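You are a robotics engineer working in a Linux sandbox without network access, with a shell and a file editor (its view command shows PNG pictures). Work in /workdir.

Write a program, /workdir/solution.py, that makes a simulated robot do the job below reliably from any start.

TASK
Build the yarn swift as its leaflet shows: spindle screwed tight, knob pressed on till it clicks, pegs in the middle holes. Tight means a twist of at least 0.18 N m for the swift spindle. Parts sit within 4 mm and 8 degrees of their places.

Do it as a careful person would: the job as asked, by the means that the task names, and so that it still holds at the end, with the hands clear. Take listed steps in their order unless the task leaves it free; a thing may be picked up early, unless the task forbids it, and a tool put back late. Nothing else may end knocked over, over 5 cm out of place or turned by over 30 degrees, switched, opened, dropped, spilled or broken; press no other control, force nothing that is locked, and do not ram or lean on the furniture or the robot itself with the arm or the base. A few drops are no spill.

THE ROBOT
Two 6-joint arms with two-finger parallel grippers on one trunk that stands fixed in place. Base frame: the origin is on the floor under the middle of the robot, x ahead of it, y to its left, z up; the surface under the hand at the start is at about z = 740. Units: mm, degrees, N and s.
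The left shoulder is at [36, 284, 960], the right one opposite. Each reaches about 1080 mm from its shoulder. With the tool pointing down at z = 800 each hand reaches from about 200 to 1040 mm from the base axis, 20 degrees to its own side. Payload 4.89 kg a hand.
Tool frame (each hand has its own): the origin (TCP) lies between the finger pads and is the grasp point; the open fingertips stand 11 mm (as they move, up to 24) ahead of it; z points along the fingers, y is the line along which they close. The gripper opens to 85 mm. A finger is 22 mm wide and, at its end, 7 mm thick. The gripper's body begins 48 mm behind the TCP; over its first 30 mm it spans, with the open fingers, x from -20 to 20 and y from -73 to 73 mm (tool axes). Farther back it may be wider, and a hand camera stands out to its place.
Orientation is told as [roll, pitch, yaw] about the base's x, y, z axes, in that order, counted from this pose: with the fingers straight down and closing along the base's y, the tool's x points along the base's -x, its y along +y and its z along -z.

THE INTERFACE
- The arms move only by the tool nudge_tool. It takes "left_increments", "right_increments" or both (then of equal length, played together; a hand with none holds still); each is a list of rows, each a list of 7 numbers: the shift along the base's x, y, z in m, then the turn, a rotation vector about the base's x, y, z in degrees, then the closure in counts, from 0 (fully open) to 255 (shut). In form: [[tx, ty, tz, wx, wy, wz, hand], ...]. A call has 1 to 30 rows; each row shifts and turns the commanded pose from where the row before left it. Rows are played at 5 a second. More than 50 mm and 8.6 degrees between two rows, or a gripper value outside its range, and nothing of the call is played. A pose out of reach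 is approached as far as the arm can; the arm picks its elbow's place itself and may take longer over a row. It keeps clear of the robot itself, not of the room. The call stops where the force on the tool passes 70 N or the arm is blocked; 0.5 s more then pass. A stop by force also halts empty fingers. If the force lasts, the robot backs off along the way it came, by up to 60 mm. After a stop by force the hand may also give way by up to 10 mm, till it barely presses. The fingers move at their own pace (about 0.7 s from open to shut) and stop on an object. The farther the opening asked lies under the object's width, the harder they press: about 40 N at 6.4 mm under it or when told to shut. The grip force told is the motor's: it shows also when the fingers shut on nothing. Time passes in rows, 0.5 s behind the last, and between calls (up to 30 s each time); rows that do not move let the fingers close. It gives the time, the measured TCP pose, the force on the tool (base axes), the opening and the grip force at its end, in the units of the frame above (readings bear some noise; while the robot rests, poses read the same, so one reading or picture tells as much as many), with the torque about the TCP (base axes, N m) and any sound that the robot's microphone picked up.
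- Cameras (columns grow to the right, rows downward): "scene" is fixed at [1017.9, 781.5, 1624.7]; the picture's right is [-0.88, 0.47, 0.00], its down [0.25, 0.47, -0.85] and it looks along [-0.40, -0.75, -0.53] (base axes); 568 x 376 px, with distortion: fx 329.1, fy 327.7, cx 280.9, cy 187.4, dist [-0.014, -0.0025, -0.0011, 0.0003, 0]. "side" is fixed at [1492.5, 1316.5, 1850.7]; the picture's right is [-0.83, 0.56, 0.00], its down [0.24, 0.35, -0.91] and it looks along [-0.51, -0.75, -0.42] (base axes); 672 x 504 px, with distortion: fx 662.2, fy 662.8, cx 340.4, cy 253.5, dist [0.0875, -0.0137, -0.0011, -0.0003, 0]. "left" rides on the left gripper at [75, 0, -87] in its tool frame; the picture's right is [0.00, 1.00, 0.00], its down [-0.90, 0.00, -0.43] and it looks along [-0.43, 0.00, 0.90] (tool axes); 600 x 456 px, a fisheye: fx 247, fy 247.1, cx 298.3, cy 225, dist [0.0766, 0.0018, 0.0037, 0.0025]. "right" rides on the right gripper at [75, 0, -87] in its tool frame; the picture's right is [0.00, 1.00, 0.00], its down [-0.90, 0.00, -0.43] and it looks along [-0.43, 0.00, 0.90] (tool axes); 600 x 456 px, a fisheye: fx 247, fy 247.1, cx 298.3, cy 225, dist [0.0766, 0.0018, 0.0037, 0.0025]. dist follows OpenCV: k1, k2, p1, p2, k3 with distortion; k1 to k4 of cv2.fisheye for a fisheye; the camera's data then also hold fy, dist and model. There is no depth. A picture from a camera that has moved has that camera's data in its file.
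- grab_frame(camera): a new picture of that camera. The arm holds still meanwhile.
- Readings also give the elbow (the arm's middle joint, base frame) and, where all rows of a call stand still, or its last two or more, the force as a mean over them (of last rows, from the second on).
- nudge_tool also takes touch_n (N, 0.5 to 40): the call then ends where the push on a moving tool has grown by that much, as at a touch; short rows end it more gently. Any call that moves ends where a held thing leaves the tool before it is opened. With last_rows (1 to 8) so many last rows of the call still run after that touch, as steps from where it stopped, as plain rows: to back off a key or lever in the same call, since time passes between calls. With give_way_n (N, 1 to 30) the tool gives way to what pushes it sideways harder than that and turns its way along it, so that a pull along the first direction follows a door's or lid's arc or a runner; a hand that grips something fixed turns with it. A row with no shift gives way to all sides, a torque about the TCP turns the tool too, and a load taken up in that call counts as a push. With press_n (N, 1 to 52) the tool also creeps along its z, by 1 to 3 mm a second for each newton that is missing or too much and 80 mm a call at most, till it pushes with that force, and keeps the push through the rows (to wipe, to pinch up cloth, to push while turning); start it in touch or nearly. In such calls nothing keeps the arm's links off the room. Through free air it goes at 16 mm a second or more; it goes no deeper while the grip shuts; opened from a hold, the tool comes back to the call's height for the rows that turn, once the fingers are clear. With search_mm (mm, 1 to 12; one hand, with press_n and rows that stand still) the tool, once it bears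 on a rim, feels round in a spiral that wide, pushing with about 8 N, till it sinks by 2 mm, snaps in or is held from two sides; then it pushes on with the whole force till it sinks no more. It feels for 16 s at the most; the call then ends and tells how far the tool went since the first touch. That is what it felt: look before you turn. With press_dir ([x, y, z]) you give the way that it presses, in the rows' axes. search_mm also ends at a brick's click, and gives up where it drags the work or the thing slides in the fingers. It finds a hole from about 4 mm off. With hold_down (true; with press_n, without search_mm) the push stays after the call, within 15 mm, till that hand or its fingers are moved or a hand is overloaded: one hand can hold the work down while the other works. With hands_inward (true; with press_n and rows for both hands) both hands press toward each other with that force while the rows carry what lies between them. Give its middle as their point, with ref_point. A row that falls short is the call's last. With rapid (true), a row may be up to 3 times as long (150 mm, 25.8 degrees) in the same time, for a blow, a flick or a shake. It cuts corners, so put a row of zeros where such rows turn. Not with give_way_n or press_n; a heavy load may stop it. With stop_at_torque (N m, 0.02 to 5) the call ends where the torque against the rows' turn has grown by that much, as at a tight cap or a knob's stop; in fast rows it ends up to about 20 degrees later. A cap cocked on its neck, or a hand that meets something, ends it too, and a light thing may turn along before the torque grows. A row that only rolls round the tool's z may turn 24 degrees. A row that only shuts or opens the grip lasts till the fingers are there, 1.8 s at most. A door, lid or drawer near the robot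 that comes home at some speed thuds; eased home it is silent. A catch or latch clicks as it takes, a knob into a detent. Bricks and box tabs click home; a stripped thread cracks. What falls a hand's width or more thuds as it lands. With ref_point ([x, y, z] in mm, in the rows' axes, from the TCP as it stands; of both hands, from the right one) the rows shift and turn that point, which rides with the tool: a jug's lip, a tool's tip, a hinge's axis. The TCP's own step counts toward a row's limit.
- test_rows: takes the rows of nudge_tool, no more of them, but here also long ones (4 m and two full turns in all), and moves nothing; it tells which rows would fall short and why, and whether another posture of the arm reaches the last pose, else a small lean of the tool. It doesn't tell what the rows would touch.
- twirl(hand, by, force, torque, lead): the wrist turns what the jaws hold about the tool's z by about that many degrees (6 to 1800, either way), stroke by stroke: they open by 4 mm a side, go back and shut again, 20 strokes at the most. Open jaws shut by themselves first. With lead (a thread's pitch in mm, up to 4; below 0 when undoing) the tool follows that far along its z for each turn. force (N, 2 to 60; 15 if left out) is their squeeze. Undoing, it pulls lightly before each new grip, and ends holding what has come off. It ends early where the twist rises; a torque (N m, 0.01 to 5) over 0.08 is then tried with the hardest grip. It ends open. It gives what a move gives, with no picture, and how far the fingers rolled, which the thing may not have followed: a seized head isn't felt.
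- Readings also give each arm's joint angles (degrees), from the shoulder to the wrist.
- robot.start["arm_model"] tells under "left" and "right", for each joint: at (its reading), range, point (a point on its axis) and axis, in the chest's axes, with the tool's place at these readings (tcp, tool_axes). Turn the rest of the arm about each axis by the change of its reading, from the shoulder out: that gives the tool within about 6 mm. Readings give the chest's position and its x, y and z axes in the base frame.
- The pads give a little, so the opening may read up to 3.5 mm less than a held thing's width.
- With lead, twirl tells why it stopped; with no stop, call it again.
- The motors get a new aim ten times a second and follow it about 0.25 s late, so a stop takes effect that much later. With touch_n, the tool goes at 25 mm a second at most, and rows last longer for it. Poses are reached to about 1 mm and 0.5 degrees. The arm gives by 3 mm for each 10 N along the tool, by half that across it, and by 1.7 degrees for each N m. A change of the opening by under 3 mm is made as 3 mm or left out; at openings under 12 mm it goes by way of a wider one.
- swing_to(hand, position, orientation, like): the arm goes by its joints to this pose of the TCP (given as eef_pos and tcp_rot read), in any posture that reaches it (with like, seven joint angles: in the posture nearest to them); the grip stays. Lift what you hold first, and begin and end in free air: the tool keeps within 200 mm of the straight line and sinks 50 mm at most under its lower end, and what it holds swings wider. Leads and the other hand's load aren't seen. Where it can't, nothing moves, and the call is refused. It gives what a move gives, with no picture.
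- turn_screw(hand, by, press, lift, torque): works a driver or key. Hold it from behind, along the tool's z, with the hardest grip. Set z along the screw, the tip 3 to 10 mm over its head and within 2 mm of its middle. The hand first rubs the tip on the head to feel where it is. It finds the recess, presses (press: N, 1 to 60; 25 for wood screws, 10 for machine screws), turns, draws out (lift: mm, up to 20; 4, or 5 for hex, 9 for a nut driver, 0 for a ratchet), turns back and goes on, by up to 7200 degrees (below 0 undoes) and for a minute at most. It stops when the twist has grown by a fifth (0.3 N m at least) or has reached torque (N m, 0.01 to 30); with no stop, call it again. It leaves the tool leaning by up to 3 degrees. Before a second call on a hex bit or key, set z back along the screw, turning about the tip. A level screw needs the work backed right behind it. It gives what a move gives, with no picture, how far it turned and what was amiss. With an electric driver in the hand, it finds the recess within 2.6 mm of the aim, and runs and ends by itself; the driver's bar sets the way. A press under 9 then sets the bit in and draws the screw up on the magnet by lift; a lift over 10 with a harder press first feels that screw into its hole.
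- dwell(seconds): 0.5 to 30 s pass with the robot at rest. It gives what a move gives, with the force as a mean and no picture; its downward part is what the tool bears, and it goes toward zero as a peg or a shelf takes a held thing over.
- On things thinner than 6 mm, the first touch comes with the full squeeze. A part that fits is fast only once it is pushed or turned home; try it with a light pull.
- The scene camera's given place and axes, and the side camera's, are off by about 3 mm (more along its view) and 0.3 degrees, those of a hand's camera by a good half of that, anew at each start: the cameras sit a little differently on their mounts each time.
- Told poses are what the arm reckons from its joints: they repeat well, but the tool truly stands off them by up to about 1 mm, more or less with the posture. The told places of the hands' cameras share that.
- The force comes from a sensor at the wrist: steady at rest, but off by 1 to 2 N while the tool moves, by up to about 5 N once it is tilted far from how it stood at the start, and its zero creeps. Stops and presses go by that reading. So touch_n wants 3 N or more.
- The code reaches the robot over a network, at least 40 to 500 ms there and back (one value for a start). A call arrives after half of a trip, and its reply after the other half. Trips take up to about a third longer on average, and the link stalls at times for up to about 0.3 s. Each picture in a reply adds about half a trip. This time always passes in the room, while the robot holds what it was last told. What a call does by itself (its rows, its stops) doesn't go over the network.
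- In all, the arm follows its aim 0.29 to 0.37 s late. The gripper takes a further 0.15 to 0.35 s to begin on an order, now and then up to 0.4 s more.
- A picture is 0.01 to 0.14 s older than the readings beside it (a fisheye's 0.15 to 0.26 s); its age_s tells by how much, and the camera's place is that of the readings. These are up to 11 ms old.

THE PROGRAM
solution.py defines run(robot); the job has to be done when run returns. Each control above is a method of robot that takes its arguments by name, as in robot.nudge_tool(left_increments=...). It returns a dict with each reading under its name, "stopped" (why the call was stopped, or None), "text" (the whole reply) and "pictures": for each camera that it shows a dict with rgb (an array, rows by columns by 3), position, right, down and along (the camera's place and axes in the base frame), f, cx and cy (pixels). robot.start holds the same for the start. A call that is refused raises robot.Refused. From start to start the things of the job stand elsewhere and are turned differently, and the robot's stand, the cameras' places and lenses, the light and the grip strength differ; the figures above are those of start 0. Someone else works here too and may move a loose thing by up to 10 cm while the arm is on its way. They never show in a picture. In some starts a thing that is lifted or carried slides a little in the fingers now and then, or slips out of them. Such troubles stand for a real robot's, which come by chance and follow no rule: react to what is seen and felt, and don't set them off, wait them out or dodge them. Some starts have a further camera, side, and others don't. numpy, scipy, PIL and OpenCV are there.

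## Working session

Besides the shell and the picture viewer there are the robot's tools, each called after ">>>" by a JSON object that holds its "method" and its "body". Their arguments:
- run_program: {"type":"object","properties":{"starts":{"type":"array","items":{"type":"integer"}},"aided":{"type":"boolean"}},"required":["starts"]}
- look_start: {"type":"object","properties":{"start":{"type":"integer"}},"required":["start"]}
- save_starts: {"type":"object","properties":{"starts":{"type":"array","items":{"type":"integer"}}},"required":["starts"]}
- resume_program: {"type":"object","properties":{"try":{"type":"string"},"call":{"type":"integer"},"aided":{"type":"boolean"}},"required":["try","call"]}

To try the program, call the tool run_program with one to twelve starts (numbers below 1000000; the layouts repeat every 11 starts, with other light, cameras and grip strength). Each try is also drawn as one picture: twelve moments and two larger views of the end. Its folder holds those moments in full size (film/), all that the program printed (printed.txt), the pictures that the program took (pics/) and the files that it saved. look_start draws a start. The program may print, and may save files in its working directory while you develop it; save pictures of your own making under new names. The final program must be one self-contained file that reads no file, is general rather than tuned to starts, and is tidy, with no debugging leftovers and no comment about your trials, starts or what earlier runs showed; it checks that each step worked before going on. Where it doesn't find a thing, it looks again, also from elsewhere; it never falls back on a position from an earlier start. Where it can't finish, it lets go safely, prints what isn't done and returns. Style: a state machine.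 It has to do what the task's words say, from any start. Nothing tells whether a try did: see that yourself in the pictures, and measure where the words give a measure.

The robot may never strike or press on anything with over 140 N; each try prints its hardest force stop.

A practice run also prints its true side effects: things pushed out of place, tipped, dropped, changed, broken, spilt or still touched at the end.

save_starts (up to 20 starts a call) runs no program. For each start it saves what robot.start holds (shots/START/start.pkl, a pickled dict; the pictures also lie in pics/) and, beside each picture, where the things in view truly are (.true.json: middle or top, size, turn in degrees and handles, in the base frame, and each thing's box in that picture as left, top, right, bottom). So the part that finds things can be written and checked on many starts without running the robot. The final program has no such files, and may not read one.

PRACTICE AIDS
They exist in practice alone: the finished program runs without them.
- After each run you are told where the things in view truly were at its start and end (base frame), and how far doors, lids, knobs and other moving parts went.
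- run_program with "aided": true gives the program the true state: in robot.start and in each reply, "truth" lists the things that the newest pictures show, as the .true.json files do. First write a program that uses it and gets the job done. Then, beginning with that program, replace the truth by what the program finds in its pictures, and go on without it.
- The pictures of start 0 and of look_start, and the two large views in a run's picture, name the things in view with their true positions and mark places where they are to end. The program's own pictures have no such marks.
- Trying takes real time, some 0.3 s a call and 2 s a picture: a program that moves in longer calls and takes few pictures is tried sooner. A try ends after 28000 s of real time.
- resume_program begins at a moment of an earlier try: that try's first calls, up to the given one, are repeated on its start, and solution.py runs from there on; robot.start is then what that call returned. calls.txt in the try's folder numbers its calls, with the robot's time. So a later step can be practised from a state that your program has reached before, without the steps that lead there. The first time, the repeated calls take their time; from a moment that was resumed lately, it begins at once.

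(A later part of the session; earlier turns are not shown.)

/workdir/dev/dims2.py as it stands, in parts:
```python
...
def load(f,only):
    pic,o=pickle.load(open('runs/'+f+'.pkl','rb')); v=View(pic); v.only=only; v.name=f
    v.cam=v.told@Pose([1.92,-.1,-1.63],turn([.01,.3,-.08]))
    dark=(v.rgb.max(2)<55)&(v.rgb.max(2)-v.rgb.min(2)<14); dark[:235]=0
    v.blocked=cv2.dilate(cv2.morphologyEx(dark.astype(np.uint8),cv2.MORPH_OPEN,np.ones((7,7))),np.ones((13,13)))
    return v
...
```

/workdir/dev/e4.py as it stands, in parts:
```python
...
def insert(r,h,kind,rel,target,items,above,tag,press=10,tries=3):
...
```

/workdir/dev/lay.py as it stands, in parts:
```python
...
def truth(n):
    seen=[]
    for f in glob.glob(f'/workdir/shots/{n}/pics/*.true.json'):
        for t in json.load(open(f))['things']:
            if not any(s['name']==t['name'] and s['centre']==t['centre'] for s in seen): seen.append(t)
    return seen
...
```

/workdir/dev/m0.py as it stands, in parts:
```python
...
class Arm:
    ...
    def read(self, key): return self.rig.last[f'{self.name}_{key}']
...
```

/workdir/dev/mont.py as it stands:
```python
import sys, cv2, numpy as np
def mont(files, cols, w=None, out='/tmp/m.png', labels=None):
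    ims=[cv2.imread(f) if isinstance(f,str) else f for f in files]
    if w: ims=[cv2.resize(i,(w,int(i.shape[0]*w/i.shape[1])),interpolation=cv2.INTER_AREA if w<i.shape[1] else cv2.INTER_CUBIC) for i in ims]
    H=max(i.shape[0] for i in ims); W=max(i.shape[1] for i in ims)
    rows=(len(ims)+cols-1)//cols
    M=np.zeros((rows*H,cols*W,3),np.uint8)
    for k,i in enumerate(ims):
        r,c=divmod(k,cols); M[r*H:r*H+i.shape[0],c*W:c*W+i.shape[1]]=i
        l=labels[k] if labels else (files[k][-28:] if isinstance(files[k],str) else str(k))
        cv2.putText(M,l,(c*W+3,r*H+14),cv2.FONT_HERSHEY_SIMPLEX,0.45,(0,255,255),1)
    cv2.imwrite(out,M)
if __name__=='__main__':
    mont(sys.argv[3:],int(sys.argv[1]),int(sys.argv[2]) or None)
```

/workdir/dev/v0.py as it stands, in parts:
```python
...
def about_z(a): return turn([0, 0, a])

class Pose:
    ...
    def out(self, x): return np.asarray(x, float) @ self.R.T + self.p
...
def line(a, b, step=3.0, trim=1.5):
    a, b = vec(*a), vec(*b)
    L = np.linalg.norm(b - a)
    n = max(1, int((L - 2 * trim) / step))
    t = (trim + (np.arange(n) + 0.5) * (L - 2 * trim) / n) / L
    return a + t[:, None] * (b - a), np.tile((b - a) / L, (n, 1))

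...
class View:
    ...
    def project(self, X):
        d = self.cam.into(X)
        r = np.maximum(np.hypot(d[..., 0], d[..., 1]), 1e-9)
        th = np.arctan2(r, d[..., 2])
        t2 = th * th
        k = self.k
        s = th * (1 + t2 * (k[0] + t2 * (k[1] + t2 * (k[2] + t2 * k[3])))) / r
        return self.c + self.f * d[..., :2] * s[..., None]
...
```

View /tmp/lay.png

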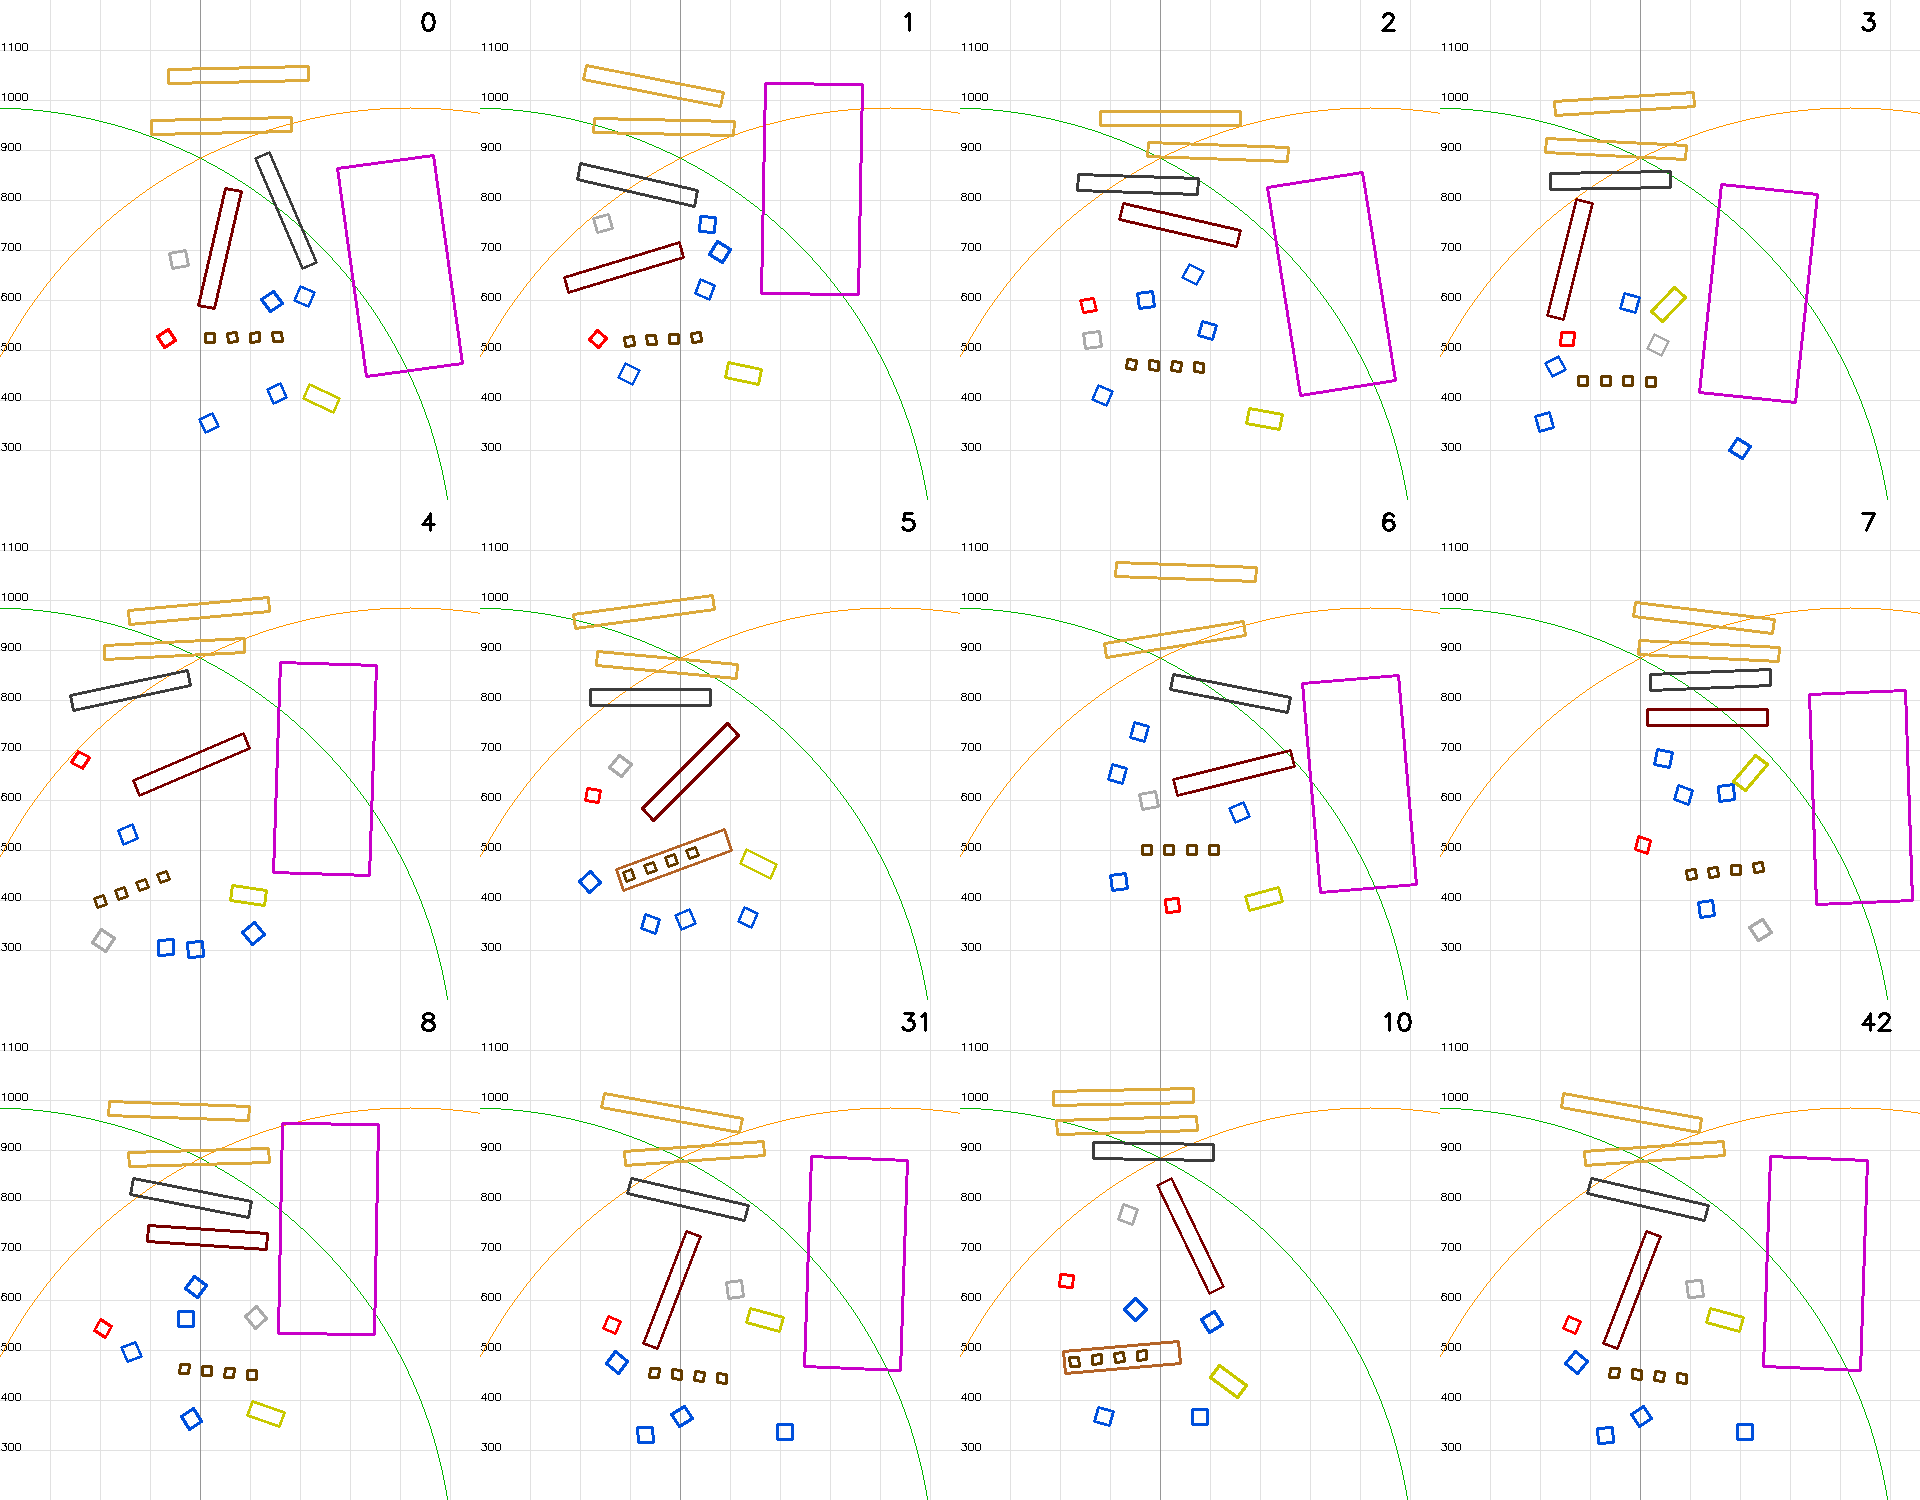

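```bash
cd /workdir && python3 dev/mont.py 3 600 runs/017_start7/pics/007_left.png runs/017_start7/pics/011_left.png runs/017_start7/pics/014_left.png runs/017_start7/pics/018_left.png runs/017_start7/pics/021_left.png runs/017_start7/pics/025_left.png 2>&1; ls runs/017_start7/pics; python3 - <<'E'
import sys; sys.path.insert(0,'dev'); import lay
for n in (7,10):
  for t in lay.truth(n): print(n,t)
E
```

```text
000_left.json
000_left.png
000_right.json
000_right.png
000_scene.json
000_scene.png
000_side.json
000_side.png
007_left.json
007_left.png
011_left.json
011_left.png
014_left.json
014_left.png
018_left.json
018_left.png
021_left.json
021_left.png
025_left.json
025_left.png
7 {'name': 'lower swift foot', 'centre': [766.0, -135.0, 750.0], 'size': [240.0, 32.0, 20.0], 'yaw': 90.0, 'tilt': 0, 'foot_top_z': [740.0, 760.0], 'box': [303, 350, 345, 375]}
7 {'name': 'upper swift foot', 'centre': [840.0, -141.0, 750.0], 'size': [240.0, 32.0, 20.0], 'yaw': -88.0, 'tilt': 0, 'foot_top_z': [740.0, 760.0], 'box': [294, 363, 339, 389]}
7 {'name': 'bearing washer', 'centre': [340.0, -241.0, 744.0], 'size': [32.0, 30.0, 8.0], 'yaw': -149.0, 'tilt': 0, 'foot_top_z': [740.0, 748.0], 'box': [336, 290, 340, 294]}
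7 {'name': 'swift arm', 'centre': [898.0, -138.0, 748.0], 'size': [280.0, 28.0, 16.0], 'yaw': -93.0, 'tilt': 0, 'foot_top_z': [740.0, 756.0], 'box': [287, 371, 337, 405]}
7 {'name': 'swift arm', 'centre': [964.0, -128.0, 748.0], 'size': [280.0, 28.0, 16.0], 'yaw': -97.0, 'tilt': 180, 'foot_top_z': [740.0, 756.0], 'box': [283, 383, 333, 423]}
7 {'name': 'swift peg', 'centre': [451.0, -103.0, 788.0], 'size': [18.0, 18.0, 75.0], 'yaw': -174.0, 'tilt': 0, 'foot_top_z': [751.0, 826.0]}
7 {'name': 'yarn roller', 'centre': [382.0, -133.0, 762.0], 'size': [30.0, 30.0, 45.0], 'yaw': -172.0, 'tilt': 0, 'foot_top_z': [740.0, 785.0], 'box': [349, 298, 353, 306]}
7 {'name': 'swift peg', 'centre': [455.0, -147.0, 788.0], 'size': [18.0, 18.0, 75.0], 'yaw': -174.0, 'tilt': 0, 'foot_top_z': [751.0, 826.0]}
7 {'name': 'yarn roller', 'centre': [610.0, -87.0, 762.0], 'size': [30.0, 30.0, 45.0], 'yaw': -107.0, 'tilt': 0, 'foot_top_z': [740.0, 785.0], 'box': [340, 334, 346, 342]}
7 {'name': 'swift peg', 'centre': [460.0, -192.0, 788.0], 'size': [18.0, 18.0, 75.0], 'yaw': -174.0, 'tilt': 0, 'foot_top_z': [751.0, 826.0]}
7 {'name': 'yarn roller', 'centre': [683.0, -47.0, 762.0], 'size': [30.0, 30.0, 45.0], 'yaw': -101.0, 'tilt': 0, 'foot_top_z': [740.0, 785.0], 'box': [342, 350, 347, 358]}
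7 {'name': 'swift peg', 'centre': [465.0, -237.0, 788.0], 'size': [18.0, 18.0, 75.0], 'yaw': -174.0, 'tilt': 0, 'foot_top_z': [751.0, 826.0]}
7 {'name': 'yarn roller', 'centre': [614.0, -173.0, 762.0], 'size': [30.0, 30.0, 45.0], 'yaw': 95.0, 'tilt': 0, 'foot_top_z': [740.0, 785.0], 'box': [327, 329, 332, 337]}
7 {'name': 'swift spindle', 'centre': [654.0, -221.0, 755.0], 'size': [30.0, 29.0, 67.0], 'yaw': -130.0, 'tilt': 90, 'foot_top_z': [740.0, 769.0], 'box': [313, 333, 324, 340]}
7 {'name': 'swift knob', 'centre': [510.0, -6.0, 750.0], 'size': [26.0, 25.0, 20.0], 'yaw': -17.0, 'tilt': 0, 'foot_top_z': [740.0, 760.0], 'box': [360, 326, 365, 332]}
7 {'name': 'yarn swift leaflet', 'centre': [605.0, -442.0, 873.0], 'size': [420.0, 193.0, 265.0], 'yaw': -178.0, 'tilt': 0, 'foot_top_z': [740.0, 1005.0], 'box': [251, 263, 316, 355]}
10 {'name': 'lower swift foot', 'centre': [728.0, -61.0, 750.0], 'size': [240.0, 32.0, 20.0], 'yaw': 26.0, 'tilt': 0, 'foot_top_z': [740.0, 760.0], 'box': [390, 330, 437, 377]}
10 {'name': 'upper swift foot', 'centre': [897.0, 13.0, 750.0], 'size': [240.0, 32.0, 20.0], 'yaw': -91.0, 'tilt': 0, 'foot_top_z': [740.0, 760.0], 'box': [414, 377, 478, 399]}
10 {'name': 'bearing washer', 'centre': [771.0, 64.0, 744.0], 'size': [32.0, 30.0, 8.0], 'yaw': -19.0, 'tilt': 0, 'foot_top_z': [740.0, 748.0], 'box': [441, 353, 449, 361]}
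10 {'name': 'swift arm', 'centre': [949.0, 66.0, 748.0], 'size': [280.0, 28.0, 16.0], 'yaw': -88.0, 'tilt': 0, 'foot_top_z': [740.0, 756.0], 'box': [428, 386, 502, 413]}
10 {'name': 'swift arm', 'centre': [1006.0, 73.0, 748.0], 'size': [280.0, 28.0, 16.0], 'yaw': -89.0, 'tilt': 180, 'foot_top_z': [740.0, 756.0], 'box': [436, 400, 512, 428]}
10 {'name': 'swift peg', 'centre': [476.0, 171.0, 788.0], 'size': [18.0, 18.0, 75.0], 'yaw': -175.0, 'tilt': 0, 'foot_top_z': [751.0, 826.0], 'box': [440, 286, 445, 297]}
10 {'name': 'yarn roller', 'centre': [366.0, -80.0, 762.0], 'size': [30.0, 30.0, 45.0], 'yaw': 93.0, 'tilt': 0, 'foot_top_z': [740.0, 785.0], 'box': [380, 281, 387, 292]}
10 {'name': 'swift peg', 'centre': [481.0, 126.0, 788.0], 'size': [18.0, 18.0, 75.0], 'yaw': -175.0, 'tilt': 0, 'foot_top_z': [751.0, 826.0], 'box': [431, 289, 437, 299]}
10 {'name': 'yarn roller', 'centre': [581.0, 49.0, 762.0], 'size': [30.0, 30.0, 45.0], 'yaw': 45.0, 'tilt': 0, 'foot_top_z': [740.0, 785.0], 'box': [421, 312, 430, 323]}
10 {'name': 'swift peg', 'centre': [485.0, 81.0, 788.0], 'size': [18.0, 18.0, 75.0], 'yaw': -175.0, 'tilt': 0, 'foot_top_z': [751.0, 826.0], 'box': [422, 291, 428, 301]}
10 {'name': 'yarn roller', 'centre': [367.0, 112.0, 762.0], 'size': [30.0, 30.0, 45.0], 'yaw': -16.0, 'tilt': 0, 'foot_top_z': [740.0, 785.0], 'box': [418, 275, 426, 286]}
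10 {'name': 'swift peg', 'centre': [489.0, 36.0, 788.0], 'size': [18.0, 18.0, 75.0], 'yaw': -175.0, 'tilt': 0, 'foot_top_z': [751.0, 826.0], 'box': [414, 293, 419, 304]}
10 {'name': 'yarn roller', 'centre': [556.0, -104.0, 762.0], 'size': [30.0, 30.0, 45.0], 'yaw': 31.0, 'tilt': 0, 'foot_top_z': [740.0, 785.0], 'box': [387, 314, 394, 325]}
10 {'name': 'swift spindle', 'centre': [437.0, -137.0, 755.0], 'size': [30.0, 29.0, 67.0], 'yaw': -36.0, 'tilt': 90, 'foot_top_z': [740.0, 769.0], 'box': [369, 297, 383, 305]}
10 {'name': 'swift knob', 'centre': [638.0, 187.0, 750.0], 'size': [26.0, 25.0, 20.0], 'yaw': -95.0, 'tilt': 0, 'foot_top_z': [740.0, 760.0], 'box': [456, 322, 462, 329]}
10 {'name': 'peg block', 'centre': [485.0, 76.0, 753.0], 'size': [44.0, 230.0, 26.0], 'yaw': -175.0, 'tilt': 0, 'foot_top_z': [740.0, 766.0], 'box': [398, 292, 448, 312]}
```

View /tmp/m.png

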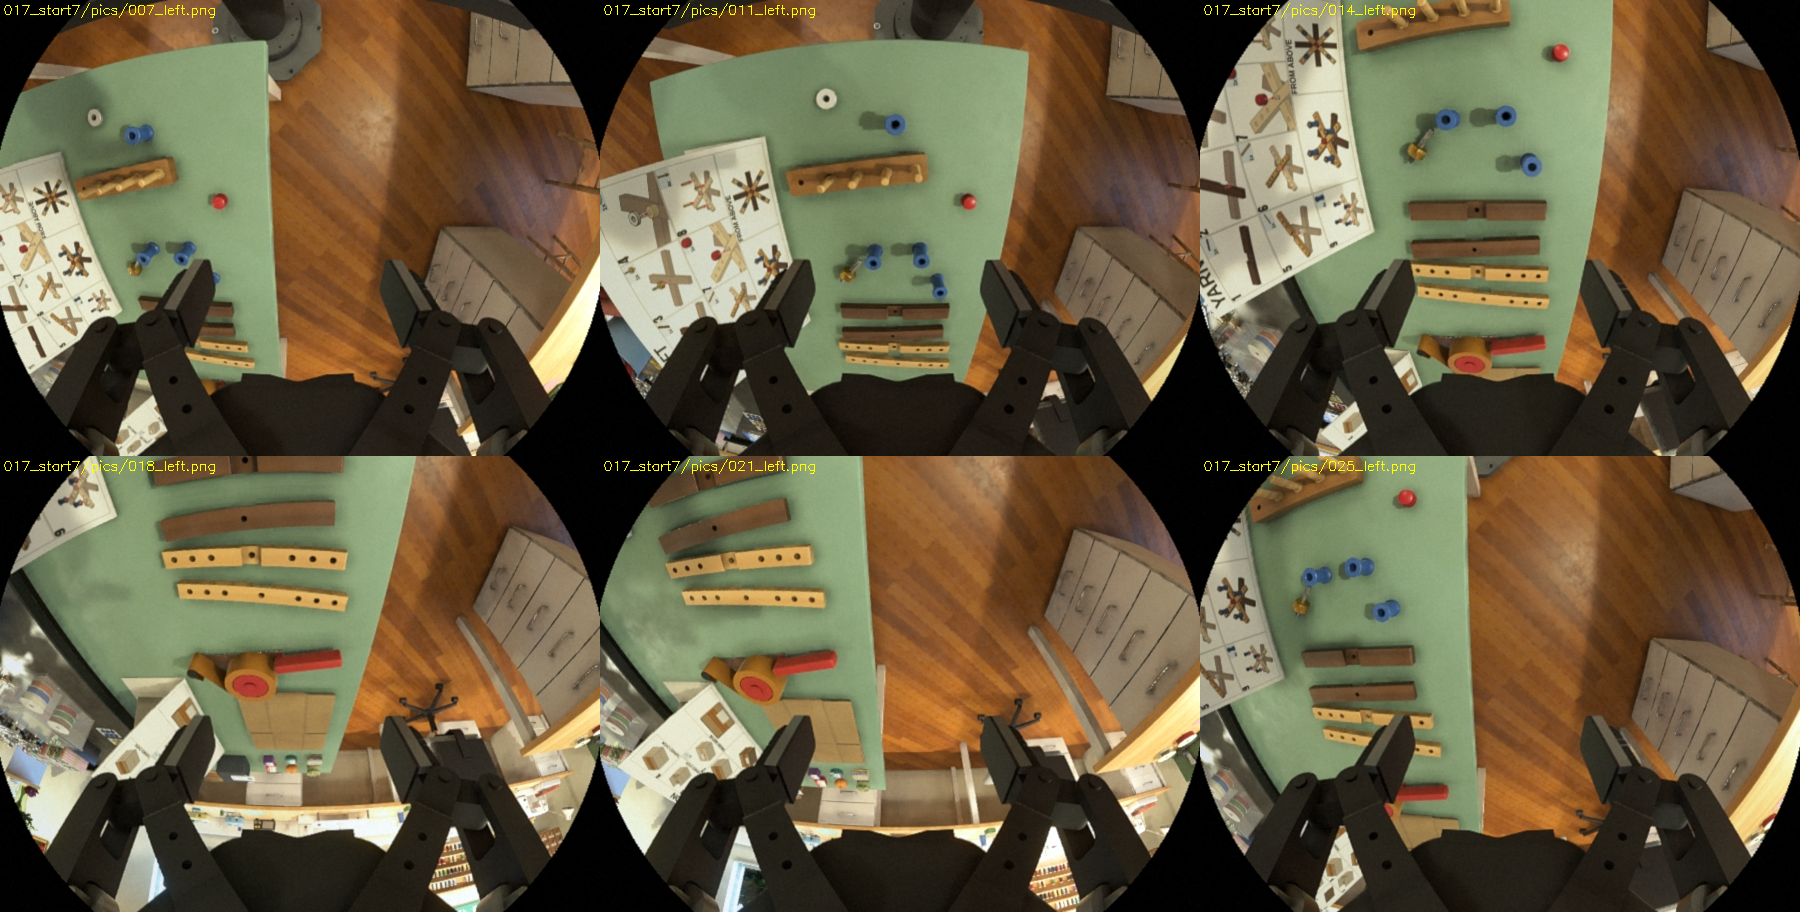

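```bash
cd /workdir && cat dev/e3.py | head -70; for r in 009 010 011; do echo == $r; sed -n '/^def run/,$p' runs/${r}_start4/solution.py | head -30; cut -c1-230 runs/${r}_start4/printed.txt | head -40; done
```

```text
def run(robot):
    r=Rig(robot); h=r.left; h.mount=Pose([1.92,-.1,-1.63],turn([.01,.3,-.08])) 
    def st(tag):
        t={x['name']:x for x in r.last['truth']}
        print(tag,r.last['t'],'z',h.pose.p[2],'yaw',round(split_R(h.pose.R)[0],1),'F',h.force,'M',h.read('moment'),'gap',h.gap,'foot',t['upper swift foot']['yaw'],'rel',wrap(t['swift spindle']['yaw']-t['upper swift foot']['yaw']),(r.last['stopped'] or '')[:70], [l for l in r.last['text'].split('\n') if 'sound' in l or 'hear' in l])
    def roll(a,n,rest=0,**k):
        ps=[Pose(h.aim.p,h.aim.R@about_z(a*(i+1))) for i in range(n)]
        return h.play(ps+[ps[-1]]*rest,**k)
    def regrip(z=790):
        h.grip(40); h.go(T(671.9,16.7,z,h.aim.yaw-180)); h.grip(0); st('grip')
    h.go(T(671.9,16.7,790,100)); h.grip(0); st('grip')
    for k in range(3): roll(2,2); st('free+')
    for k in range(4): roll(-2,2); st('free-')
    regrip()
    for k in range(4): roll(-2,2,press_n=12); st('p12-')
    regrip()
    for k in range(3): roll(-2,2); st('free-')
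    for k in range(12): roll(2,2); st('free+')
    for p in (6,10,15):
        regrip()
        for k in range(4): roll(2,2,press_n=p); st(f'p{p}+')
    regrip()
    for t in (.2,.26,.32):
        roll(2,15,press_n=14,stop_at_torque=t); st(f'stop{t}'); regrip()
== 009
def run(robot):
    r=Rig(robot); h=r.left; h.mount=Pose([1.92,-.1,-1.63],turn([.01,.3,-.08])) 
    sp=Pose([670,18,774]); low=Pose([670,18,750],about_z(113.15)); upp=Pose(low.p,about_z(23)@FL)
    sp,upp,low=refine(h,'t3',('spindle',sp,[3,3,2,1,1,.1]),('foot',upp),('foot',low))
    c=(upp.p+low.p)/2
    g=T(c[0],c[1],793,-20)
    h.settle(up(g,20)); h.settle(g); h.say('at')
    for k in range(4):
        o=r.call('twirl',hand='left',by=720,force=15,torque=.27,lead=1.25); h.say('twirl'); h.aim=h.pose; h.closure=counts(h.gap)
        h.look(f'tw{k}'); tr(r,'spindle','foot')
        if 'twist' in o['text'] and 'ros' in o['text']: break
   t3 spindle [670.28  17.28 774.11] 0.0 moved [ 0.28 -0.72  0.11] [ 0.07 -0.15  0.  ] q 0.7
   t3 foot [669.45  16.91 749.92] 23.41 moved [-0.55 -1.09 -0.08] [-0.   -0.    0.41] q 0.89
   t3 foot [670.42  16.85 749.84] 113.32 moved [ 0.42 -1.15 -0.16] [-0.   -0.    0.17] q 0.83
at 170.2 [669.8, 17.1, 792.5] [0.1, 0.2, -19.9] F [-0.6, 0.2, 0.1] M [-0.04, -0.07, 0.02] gap 44.7 0.0 | 
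twirl 225.6 [669.7, 16.8, 790.5] [0.1, 0.1, -19.8] F [-0.8, -1.1, 0.3] M [0.14, -0.1, -0.01] gap 44.7 0.1 | fingers rolled: 720.0 / strokes: 6
    truth lower swift foot [669.0, 18.0, 750.0] 112.0 0 [740.0, 760.0]
    truth upper swift foot [669.0, 18.0, 750.0] 23.0 0 [740.0, 760.0]
    truth swift spindle [669.0, 18.0, 781.0] 70.0 0 [748.0, 815.0]
twirl 283.3 [670.4, 17.3, 789.3] [0.6, 0.2, -19.4] F [-0.8, -0.6, 0.1] M [0.08, -0.11, -0.02] gap 44.7 0.1 | fingers rolled: 720.0 / strokes: 6
    truth lower swift foot [670.0, 18.0, 750.0] 111.0 0 [740.0, 760.0]
    truth upper swift foot [670.0, 18.0, 750.0] 21.0 0 [740.0, 760.0]
    truth swift spindle [670.0, 18.0, 779.0] 71.0 0 [745.0, 812.0]
twirl 354.2 [670.9, 17.0, 789.1] [0.6, -0.2, -18.4] F [-0.8, 0.1, 0.6] M [-0.06, -0.1, 0.0] gap 44.7 0.1 | fingers rolled: 720.0 / strokes: 7
    truth lower swift foot [672.0, 17.0, 750.0] 167.0 0 [740.0, 760.0]
    truth upper swift foot [672.0, 17.0, 750.0] 78.0 0 [740.0, 760.0]
    truth swift spindle [672.0, 17.0, 777.0] 48.0 0 [744.0, 811.0]
twirl 427.6 [671.9, 16.7, 788.3] [-0.6, 0.6, 179.5] F [-1.2, -0.4, -0.3] M [0.03, -0.2, -0.01] gap 44.5 0.1 | fingers rolled: 700.0 / strokes: 9
    truth lower swift foot [672.0, 17.0, 750.0] 119.0 0 [740.0, 760.0]
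    truth upper swift foot [672.0, 17.0, 750.0] 30.0 0 [740.0, 760.0]
    truth swift spindle [672.0, 17.0, 777.0] -1.0 0 [744.0, 811.0]
== 010
def run(robot):
    r=Rig(robot); h=r.left; h.mount=Pose([1.92,-.1,-1.63],turn([.01,.3,-.08])) 
    h.go(T(671.9,16.7,788,100)); h.say('at'); print(h.read('joint angles'))
    h.grip(0); h.say('grip')
    def roll(a,n,**k):
        ps=[Pose(h.aim.p,h.aim.R@about_z(a*(i+1))) for i in range(n)]
        return h.play(ps+[ps[-1]]*2,**k)
    h.play([h.aim]*4,press_n=25); h.say('press'); tr(r,'spindle','foot')
    for k in range(14):
        roll(2,3,press_n=25); h.say('turn'); tr(r,'spindle','foot')
        if abs(h.read('moment')[2])>.5: break
    for k in range(8):
        roll(-1,2,press_n=25); h.say('back'); tr(r,'spindle','foot')
at 438.3 [671.9, 16.8, 788.1] [0.1, -0.1, 100.0] F [-1.1, 0.1, -1.0] M [-0.03, -0.15, -0.02] gap 44.5 0.1 | 
[22.9, 45.4, 0.0, 80.2, 125.5, 90.1, 122.9]
grip 440.2 [671.7, 16.7, 788.2] [0.0, -0.2, 99.9] F [-0.8, -0.5, -0.8] M [0.13, -0.36, -0.03] gap 29.1 44.0 | 
press 442.1 [671.8, 16.7, 788.2] [-0.1, -0.1, 99.9] F [-8.6, 3.8, 26.0] M [0.09, 0.04, 0.02] gap 29.1 43.8 | 
    truth lower swift foot [672.0, 17.0, 750.0] 119.0 0 [740.0, 760.0] | upper swift foot [672.0, 17.0, 750.0] 30.0 0 [740.0, 760.0] | swift spindle [672.0, 17.0, 777.0] -2.0 0 [744.0, 811.0]
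turn 444.1 [672.2, 16.4, 786.2] [-0.3, 0.2, 94.5] F [-5.2, 0.9, 23.9] M [-0.02, 0.02, 0.3] gap 29.6 44.0 | 
    truth lower swift foot [672.0, 17.0, 750.0] 119.0 0 [740.0, 760.0] | upper swift foot [672.0, 17.0, 750.0] 30.0 0 [740.0, 760.0] | swift spindle [672.0, 17.0, 777.0] -2.0 0 [744.0, 811.0]
turn 446.2 [672.2, 16.1, 784.5] [-0.2, -0.1, 88.1] F [-4.6, 0.5, 23.6] M [-0.03, 0.12, 0.23] gap 29.9 44.1 | 
    truth lower swift foot [672.0, 17.0, 750.0] 119.0 0 [740.0, 760.0] | upper swift foot [672.0, 17.0, 750.0] 30.0 0 [740.0, 760.0] | swift spindle [672.0, 17.0, 777.0] -2.0 0 [744.0, 811.0]
turn 448.2 [672.1, 15.0, 784.4] [-0.1, 0.2, 82.6] F [-5.4, -2.8, 24.3] M [0.05, 0.4, 0.38] gap 29.9 43.3 | 
    truth lower swift foot [672.0, 17.0, 750.0] 119.0 0 [740.0, 760.0] | upper swift foot [672.0, 17.0, 750.0] 30.0 0 [740.0, 760.0] | swift spindle [672.0, 17.0, 777.0] -3.0 0 [744.0, 811.0]
turn 450.4 [671.9, 15.1, 784.4] [-0.1, 0.1, 76.6] F [-7.2, -0.9, 24.9] M [0.18, 0.62, 0.3] gap 29.1 43.8 | 
    truth lower swift foot [672.0, 17.0, 750.0] 119.0 0 [740.0, 760.0] | upper swift foot [672.0, 17.0, 750.0] 30.0 0 [740.0, 760.0] | swift spindle [672.0, 17.0, 777.0] -3.0 0 [744.0, 811.0]
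turn 452.5 [671.7, 15.0, 784.4] [-0.1, 0.2, 71.2] F [-6.2, -3.1, 27.0] M [0.2, 0.42, 0.56] gap 29.1 44.1 | 
    truth lower swift foot [672.0, 17.0, 750.0] 119.0 0 [740.0, 760.0] | upper swift foot [672.0, 17.0, 750.0] 30.0 0 [740.0, 760.0] | swift spindle [672.0, 17.0, 777.0] -4.0 0 [744.0, 811.0]
back 454.3 [671.8, 15.0, 784.4] [-0.1, 0.1, 71.3] F [-6.9, -0.7, 25.6] M [0.33, 0.62, -0.16] gap 29.1 43.7 | 
    truth lower swift foot [672.0, 17.0, 750.0] 119.0 0 [740.0, 760.0] | upper swift foot [672.0, 17.0, 750.0] 30.0 0 [740.0, 760.0] | swift spindle [672.0, 17.0, 777.0] -4.0 0 [744.0, 811.0]
back 456.3 [671.9, 15.4, 784.4] [-0.1, 0.1, 73.2] F [-7.7, -0.5, 26.9] M [0.35, 0.4, -0.44] gap 29.1 43.8 | 
    truth lower swift foot [672.0, 17.0, 750.0] 119.0 0 [740.0, 760.0] | upper swift foot [672.0, 17.0, 750.0] 30.0 0 [740.0, 760.0] | swift spindle [672.0, 17.0, 777.0] -4.0 0 [744.0, 811.0]
back 458.1 [671.8, 15.5, 784.1] [-0.1, 0.1, 74.9] F [-5.9, 0.6, 24.9] M [0.26, 0.21, -0.55] gap 29.1 42.9 | 
    truth lower swift foot [672.0, 17.0, 750.0] 119.0 0 [740.0, 760.0] | upper swift foot [672.0, 17.0, 750.0] 30.0 0 [740.0, 760.0] | swift spindle [672.0, 17.0, 777.0] -4.0 0 [744.0, 811.0]
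back 460.0 [671.9, 15.6, 784.1] [-0.1, 0.0, 76.8] F [-5.3, 1.3, 27.2] M [0.22, 0.72, -0.5] gap 29.1 43.7 | 
    truth lower swift foot [672.0, 17.0, 750.0] 119.0 0 [740.0, 760.0] | upper swift foot [672.0, 17.0, 750.0] 30.0 0 [740.0, 760.0] | swift spindle [672.0, 17.0, 777.0] -2.0 0 [744.0, 811.0]
back 462.0 [671.9, 15.7, 784.1] [-0.1, 0.0, 79.1] F [-4.2, 0.2, 21.4] M [0.08, -0.3, -0.29] gap 29.1 44.5 | 
    truth lower swift foot [672.0, 17.0, 750.0] 119.0 0 [740.0, 760.0] | upper swift foot [672.0, 17.0, 750.0] 30.0 0 [740.0, 760.0] | swift spindle [672.0, 17.0, 777.0] 0.0 0 [744.0, 811.0]
back 463.8 [672.0, 15.7, 784.1] [-0.1, 0.0, 81.3] F [-6.1, 1.4, 24.2] M [0.04, -0.36, -0.26] gap 29.6 44.0 | 
    truth lower swift foot [672.0, 17.0, 750.0] 119.0 0 [740.0, 760.0] | upper swift foot [672.0, 17.0, 750.0] 30.0 0 [740.0, 760.0] | swift spindle [672.0, 17.0, 777.0] 2.0 0 [744.0, 811.0]
back 465.7 [672.0, 15.7, 784.1] [-0.1, 0.0, 83.2] F [-5.8, 0.9, 23.0] M [0.08, -0.39, -0.17] gap 29.6 44.0 | 
    truth lower swift foot [672.0, 17.0, 750.0] 119.0 0 [740.0, 760.0] | upper swift foot [672.0, 17.0, 750.0] 30.0 0 [740.0, 760.0] | swift spindle [672.0, 17.0, 777.0] 4.0 0 [744.0, 811.0]
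back 467.6 [672.2, 15.8, 784.1] [-0.1, 0.1, 85.7] F [-5.1, 1.0, 26.6] M [0.25, 0.53, -0.16] gap 29.6 43.5 | 
    truth lower swift foot [672.0, 17.0, 750.0] 120.0 0 [740.0, 760.0] | upper swift foot [672.0, 17.0, 750.0] 30.0 0 [740.0, 760.0] | swift spindle [672.0, 17.0, 777.0] 6.0 0 [744.0, 811.0]
== 011
def run(robot):
    r=Rig(robot); h=r.left; h.mount=Pose([1.92,-.1,-1.63],turn([.01,.3,-.08])) 
    def st(tag):
        t={x['name']:x for x in r.last['truth']}
        print(tag,r.last['t'],'z',h.pose.p[2],'yaw',round(split_R(h.pose.R)[0],1),'F',h.force,'M',h.read('moment'),'gap',h.gap,'foot',t['upper swift foot']['yaw'],'rel',wrap(t['swift spindle']['yaw']-t['upper swift foot']['yaw']),(r.last['stopped'] or '')[:70], [l for l in r.last['text'].split('\n') if 'sound' in l or 'hear' in l])
    def roll(a,n,rest=0,**k):
        ps=[Pose(h.aim.p,h.aim.R@about_z(a*(i+1))) for i in range(n)]
        return h.play(ps+[ps[-1]]*rest,**k)
    def regrip(z=790):
        h.grip(40); h.go(T(671.9,16.7,z,h.aim.yaw-180)); h.grip(0); st('grip')
    h.go(T(671.9,16.7,790,100)); h.grip(0); st('grip')
    for k in range(3): roll(2,2); st('free+')
    for k in range(4): roll(-2,2); st('free-')
    regrip()
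    for k in range(4): roll(-2,2,press_n=12); st('p12-')
    regrip()
    for k in range(3): roll(-2,2); st('free-')
    for k in range(12): roll(2,2); st('free+')
    for p in (6,10,15):
        regrip()
        for k in range(4): roll(2,2,press_n=p); st(f'p{p}+')
    regrip()
    for t in (.2,.26,.32):
        roll(2,15,press_n=14,stop_at_torque=t); st(f'stop{t}'); regrip()
grip 440.9 z 788.3 yaw 99.6 F [-1.6 -0.3 -0.8] M [0.13, -0.43, 0.01] gap 29.1 foot 30.0 rel -32.0  []
free+ 442.3 z 788.3 yaw 96.3 F [ 0.1  0.1 -0.2] M [0.01, -0.09, 0.06] gap 29.1 foot 27.0 rel -32.0  []
free+ 443.8 z 788.3 yaw 91.9 F [-1.3  0.   0.5] M [-0.1, 0.14, 0.07] gap 29.1 foot 23.0 rel -32.0  []
free+ 445.3 z 788.3 yaw 88.0 F [ 0.3 -0.7 -0.2] M [0.02, -0.09, 0.06] gap 29.1 foot 19.0 rel -32.0  []
free- 446.8 z 788.2 yaw 91.7 F [-0.7 -0.9 -0.2] M [-0.02, 0.13, -0.08] gap 29.1 foot 22.0 rel -32.0  []
free- 448.3 z 788.2 yaw 95.5 F [-0.7  0.   0. ] M [0.04, -0.3, -0.04] gap 29.1 foot 25.0 rel -32.0  []
free- 449.9 z 788.2 yaw 99.8 F [-1.3 -0.6 -1.4] M [-0.01, -0.16, -0.02] gap 29.1 foot 29.0 rel -32.0  []
free- 451.4 z 788.2 yaw 103.6 F [-1.3 -1.7 -1.1] M [0.12, -0.49, -0.19] gap 29.1 foot 32.0 rel -31.0  []
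grip 456.8 z 788.1 yaw 103.8 F [-2.3 -0.5  0.3] M [0.18, -0.3, 0.05] gap 29.1 foot 33.0 rel -32.0  []
p12- 458.3 z 787.9 yaw 107.2 F [-6.6  3.5 15.3] M [0.06, -0.17, -0.37] gap 29.1 foot 33.0 rel -29.0  []
p12- 459.8 z 787.9 yaw 111.4 F [-3.3  2.1 10.8] M [0.06, -0.1, -0.23] gap 29.1 foot 33.0 rel -25.0  []
p12- 461.3 z 787.8 yaw 115.3 F [-5.5  1.8 13.8] M [0.17, -0.15, -0.15] gap 29.1 foot 33.0 rel -22.0  []
p12- 462.9 z 787.8 yaw 119.4 F [-4.8  2.1 12. ] M [0.13, -0.23, -0.09] gap 29.1 foot 33.0 rel -18.0  []
grip 468.6 z 784.6 yaw 120.0 F [-0.7 -0.9 -0.7] M [-0.11, -0.05, 0.06] gap 29.1 foot 33.0 rel -17.0  []
free- 470.0 z 784.6 yaw 123.8 F [-0.2 -0.3 -0.2] M [-0.06, 0.06, -0.05] gap 29.1 foot 33.0 rel -14.0  []
free- 471.6 z 784.7 yaw 127.8 F [-1.1 -0.2  0.7] M [0.05, -0.02, -0.04] gap 29.1 foot 33.0 rel -10.0  []
free- 473.1 z 784.7 yaw 131.7 F [-1.9 -0.5  0.5] M [0.07, -0.17, -0.04] gap 29.1 foot 33.0 rel -6.0  []
free+ 474.6 z 784.7 yaw 128.0 F [-1.5  0.   0.5] M [-0.01, -0.13, 0.03] gap 29.1 foot 33.0 rel -9.0  []
free+ 476.1 z 784.6 yaw 124.1 F [-1.2  0.1  0.1] M [0.01, -0.06, 0.03] gap 29.1 foot 33.0 rel -13.0  []
free+ 477.5 z 784.6 yaw 119.9 F [-1.7 -0.2  0.4] M [0.17, -0.46, 0.04] gap 29.1 foot 33.0 rel -17.0  []
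free+ 479.0 z 784.6 yaw 116.0 F [-0.6  1.5 -0.2] M [-0.18, 0.08, -0.01] gap 29.1 foot 31.0 rel -19.0  []
free+ 480.5 z 784.6 yaw 111.7 F [ 0.1  0.7 -0.7] M [0.03, -0.2, 0.03] gap 29.1 foot 29.0 rel -21.0  []
free+ 481.9 z 784.5 yaw 108.0 F [-1.5  0.7  0.1] M [-0.04, -0.04, 0.02] gap 29.1 foot 27.0 rel -23.0  []
free+ 483.4 z 784.5 yaw 104.0 F [-0.9  0.2 -0.3] M [-0.16, -0.21, 0.09] gap 29.1 foot 27.0 rel -27.0  []
free+ 484.9 z 784.5 yaw 100.2 F [-1.5  0.2 -1. ] M [-0.09, -0.24, 0.13] gap 29.1 foot 25.0 rel -29.0  []
free+ 486.3 z 784.6 yaw 96.1 F [-0.9 -0.7 -1.2] M [-0.04, 0.05, 0.03] gap 29.1 foot 22.0 rel -30.0  []
free+ 487.8 z 784.5 yaw 92.1 F [-1.1 -0.4 -0.8] M [0.05, -0.22, 0.13] gap 29.1 foot 18.0 rel -29.0  []
free+ 489.3 z 784.5 yaw 88.0 F [-0.5 -0.1 -0.7] M [-0.13, -0.25, 0.06] gap 29.1 foot 15.0 rel -30.0  []
free+ 490.8 z 784.5 yaw 84.1 F [-0.4  0.  -0.2] M [-0.01, -0.11, 0.07] gap 29.1 foot 11.0 rel -30.0  []
grip 496.1 z 789.6 yaw 84.1 F [-2.4  0.6  0.9] M [-0.05, 0.03, -0.07] gap 29.1 foot 11.0 rel -30.0  []
p6+ 497.6 z 789.6 yaw 80.7 F [-2.5  0.1  5.4] M [0.05, 0.01, 0.46] gap 29.1 foot 10.0 rel -32.0  []
p6+ 499.1 z 789.5 yaw 77.0 F [-2.2  0.   6.4] M [0.04, 0.05, 0.49] gap 29.1 foot 10.0 rel -34.0  []
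p6+ 500.5 z 789.4 yaw 73.0 F [-2.3  0.   4.7] M [-0.05, -0.05, 0.6] gap 29.6 foot 9.0 rel -36.0  []
p6+ 502.0 z 789.3 yaw 69.2 F [-3.8  0.5  8.2] M [-0.03, -0.22, 0.69] gap 29.6 foot 9.0 rel -38.0  []
grip 507.6 z 786.7 yaw 67.9 F [-1.8  0.   0. ] M [0.03, -0.45, 0.02] gap 29.6 foot 9.0 rel -38.0  []
p10+ 509.1 z 786.4 yaw 64.9 F [-3.9  0.4 11.5] M [0.16, -0.01, 0.46] gap 29.9 foot 9.0 rel -39.0  []
p10+ 510.6 z 785.8 yaw 60.6 F [-3.7  0.9 10.4] M [0.06, -0.11, 0.44] gap 29.9 foot 8.0 rel -38.0  []
p10+ 512.1 z 785.5 yaw 56.4 F [-3.  -0.1  7.9] M [0.12, -0.11, 0.35] gap 29.9 foot 8.0 rel -38.0  []
p10+ 513.6 z 785.3 yaw 52.4 F [-3.8  0.9  9.4] M [0.08, -0.18, 0.26] gap 29.6 foot 8.0 rel -39.0  []
grip 519.2 z 785.5 yaw 51.7 F [-1.9  0.9  0.2] M [-0.02, -0.25, -0.02] gap 29.6 foot 8.0 rel -39.0  []
```

```bash
cd /workdir && cat > /tmp/lf.py <<'E'
exec(open('/workdir/dev/v0.py').read()); exec(open('/workdir/dev/m0.py').read())
import sys; sys.path.insert(0,'/workdir/dev'); import lay, mont
ims=[]
for n in (0,8):
    t=[t for t in lay.truth(n) if 'leaflet' in t['name']][0]; P=Pose([*t['centre'][:2],740],about_z(t['yaw']))
    for k in (1,2,3):
        v=View(pickle.load(open(f'runs/017_start{n}/v{k}.pkl','rb'))[0])
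        im=np.ascontiguousarray(v.pic['rgb'][:,:,::-1])
        c=[(-210,-96.5,0),(210,-96.5,0),(210,44.5,265),(-210,44.5,265),(-210,-96.5,0)]
        for a,b in list(zip(c,c[1:]))+[((-210,96.5,0),(210,96.5,0))]:
            X,_=line(a,b,6)
            for u in v.project(P.out(X)): cv2.circle(im,(int(u[0]),int(u[1])),1,(255,0,255),-1)
        ims.append(im)
mont.mont(ims,3)
E
python3 /tmp/lf.py
```

```text
(no output)
```

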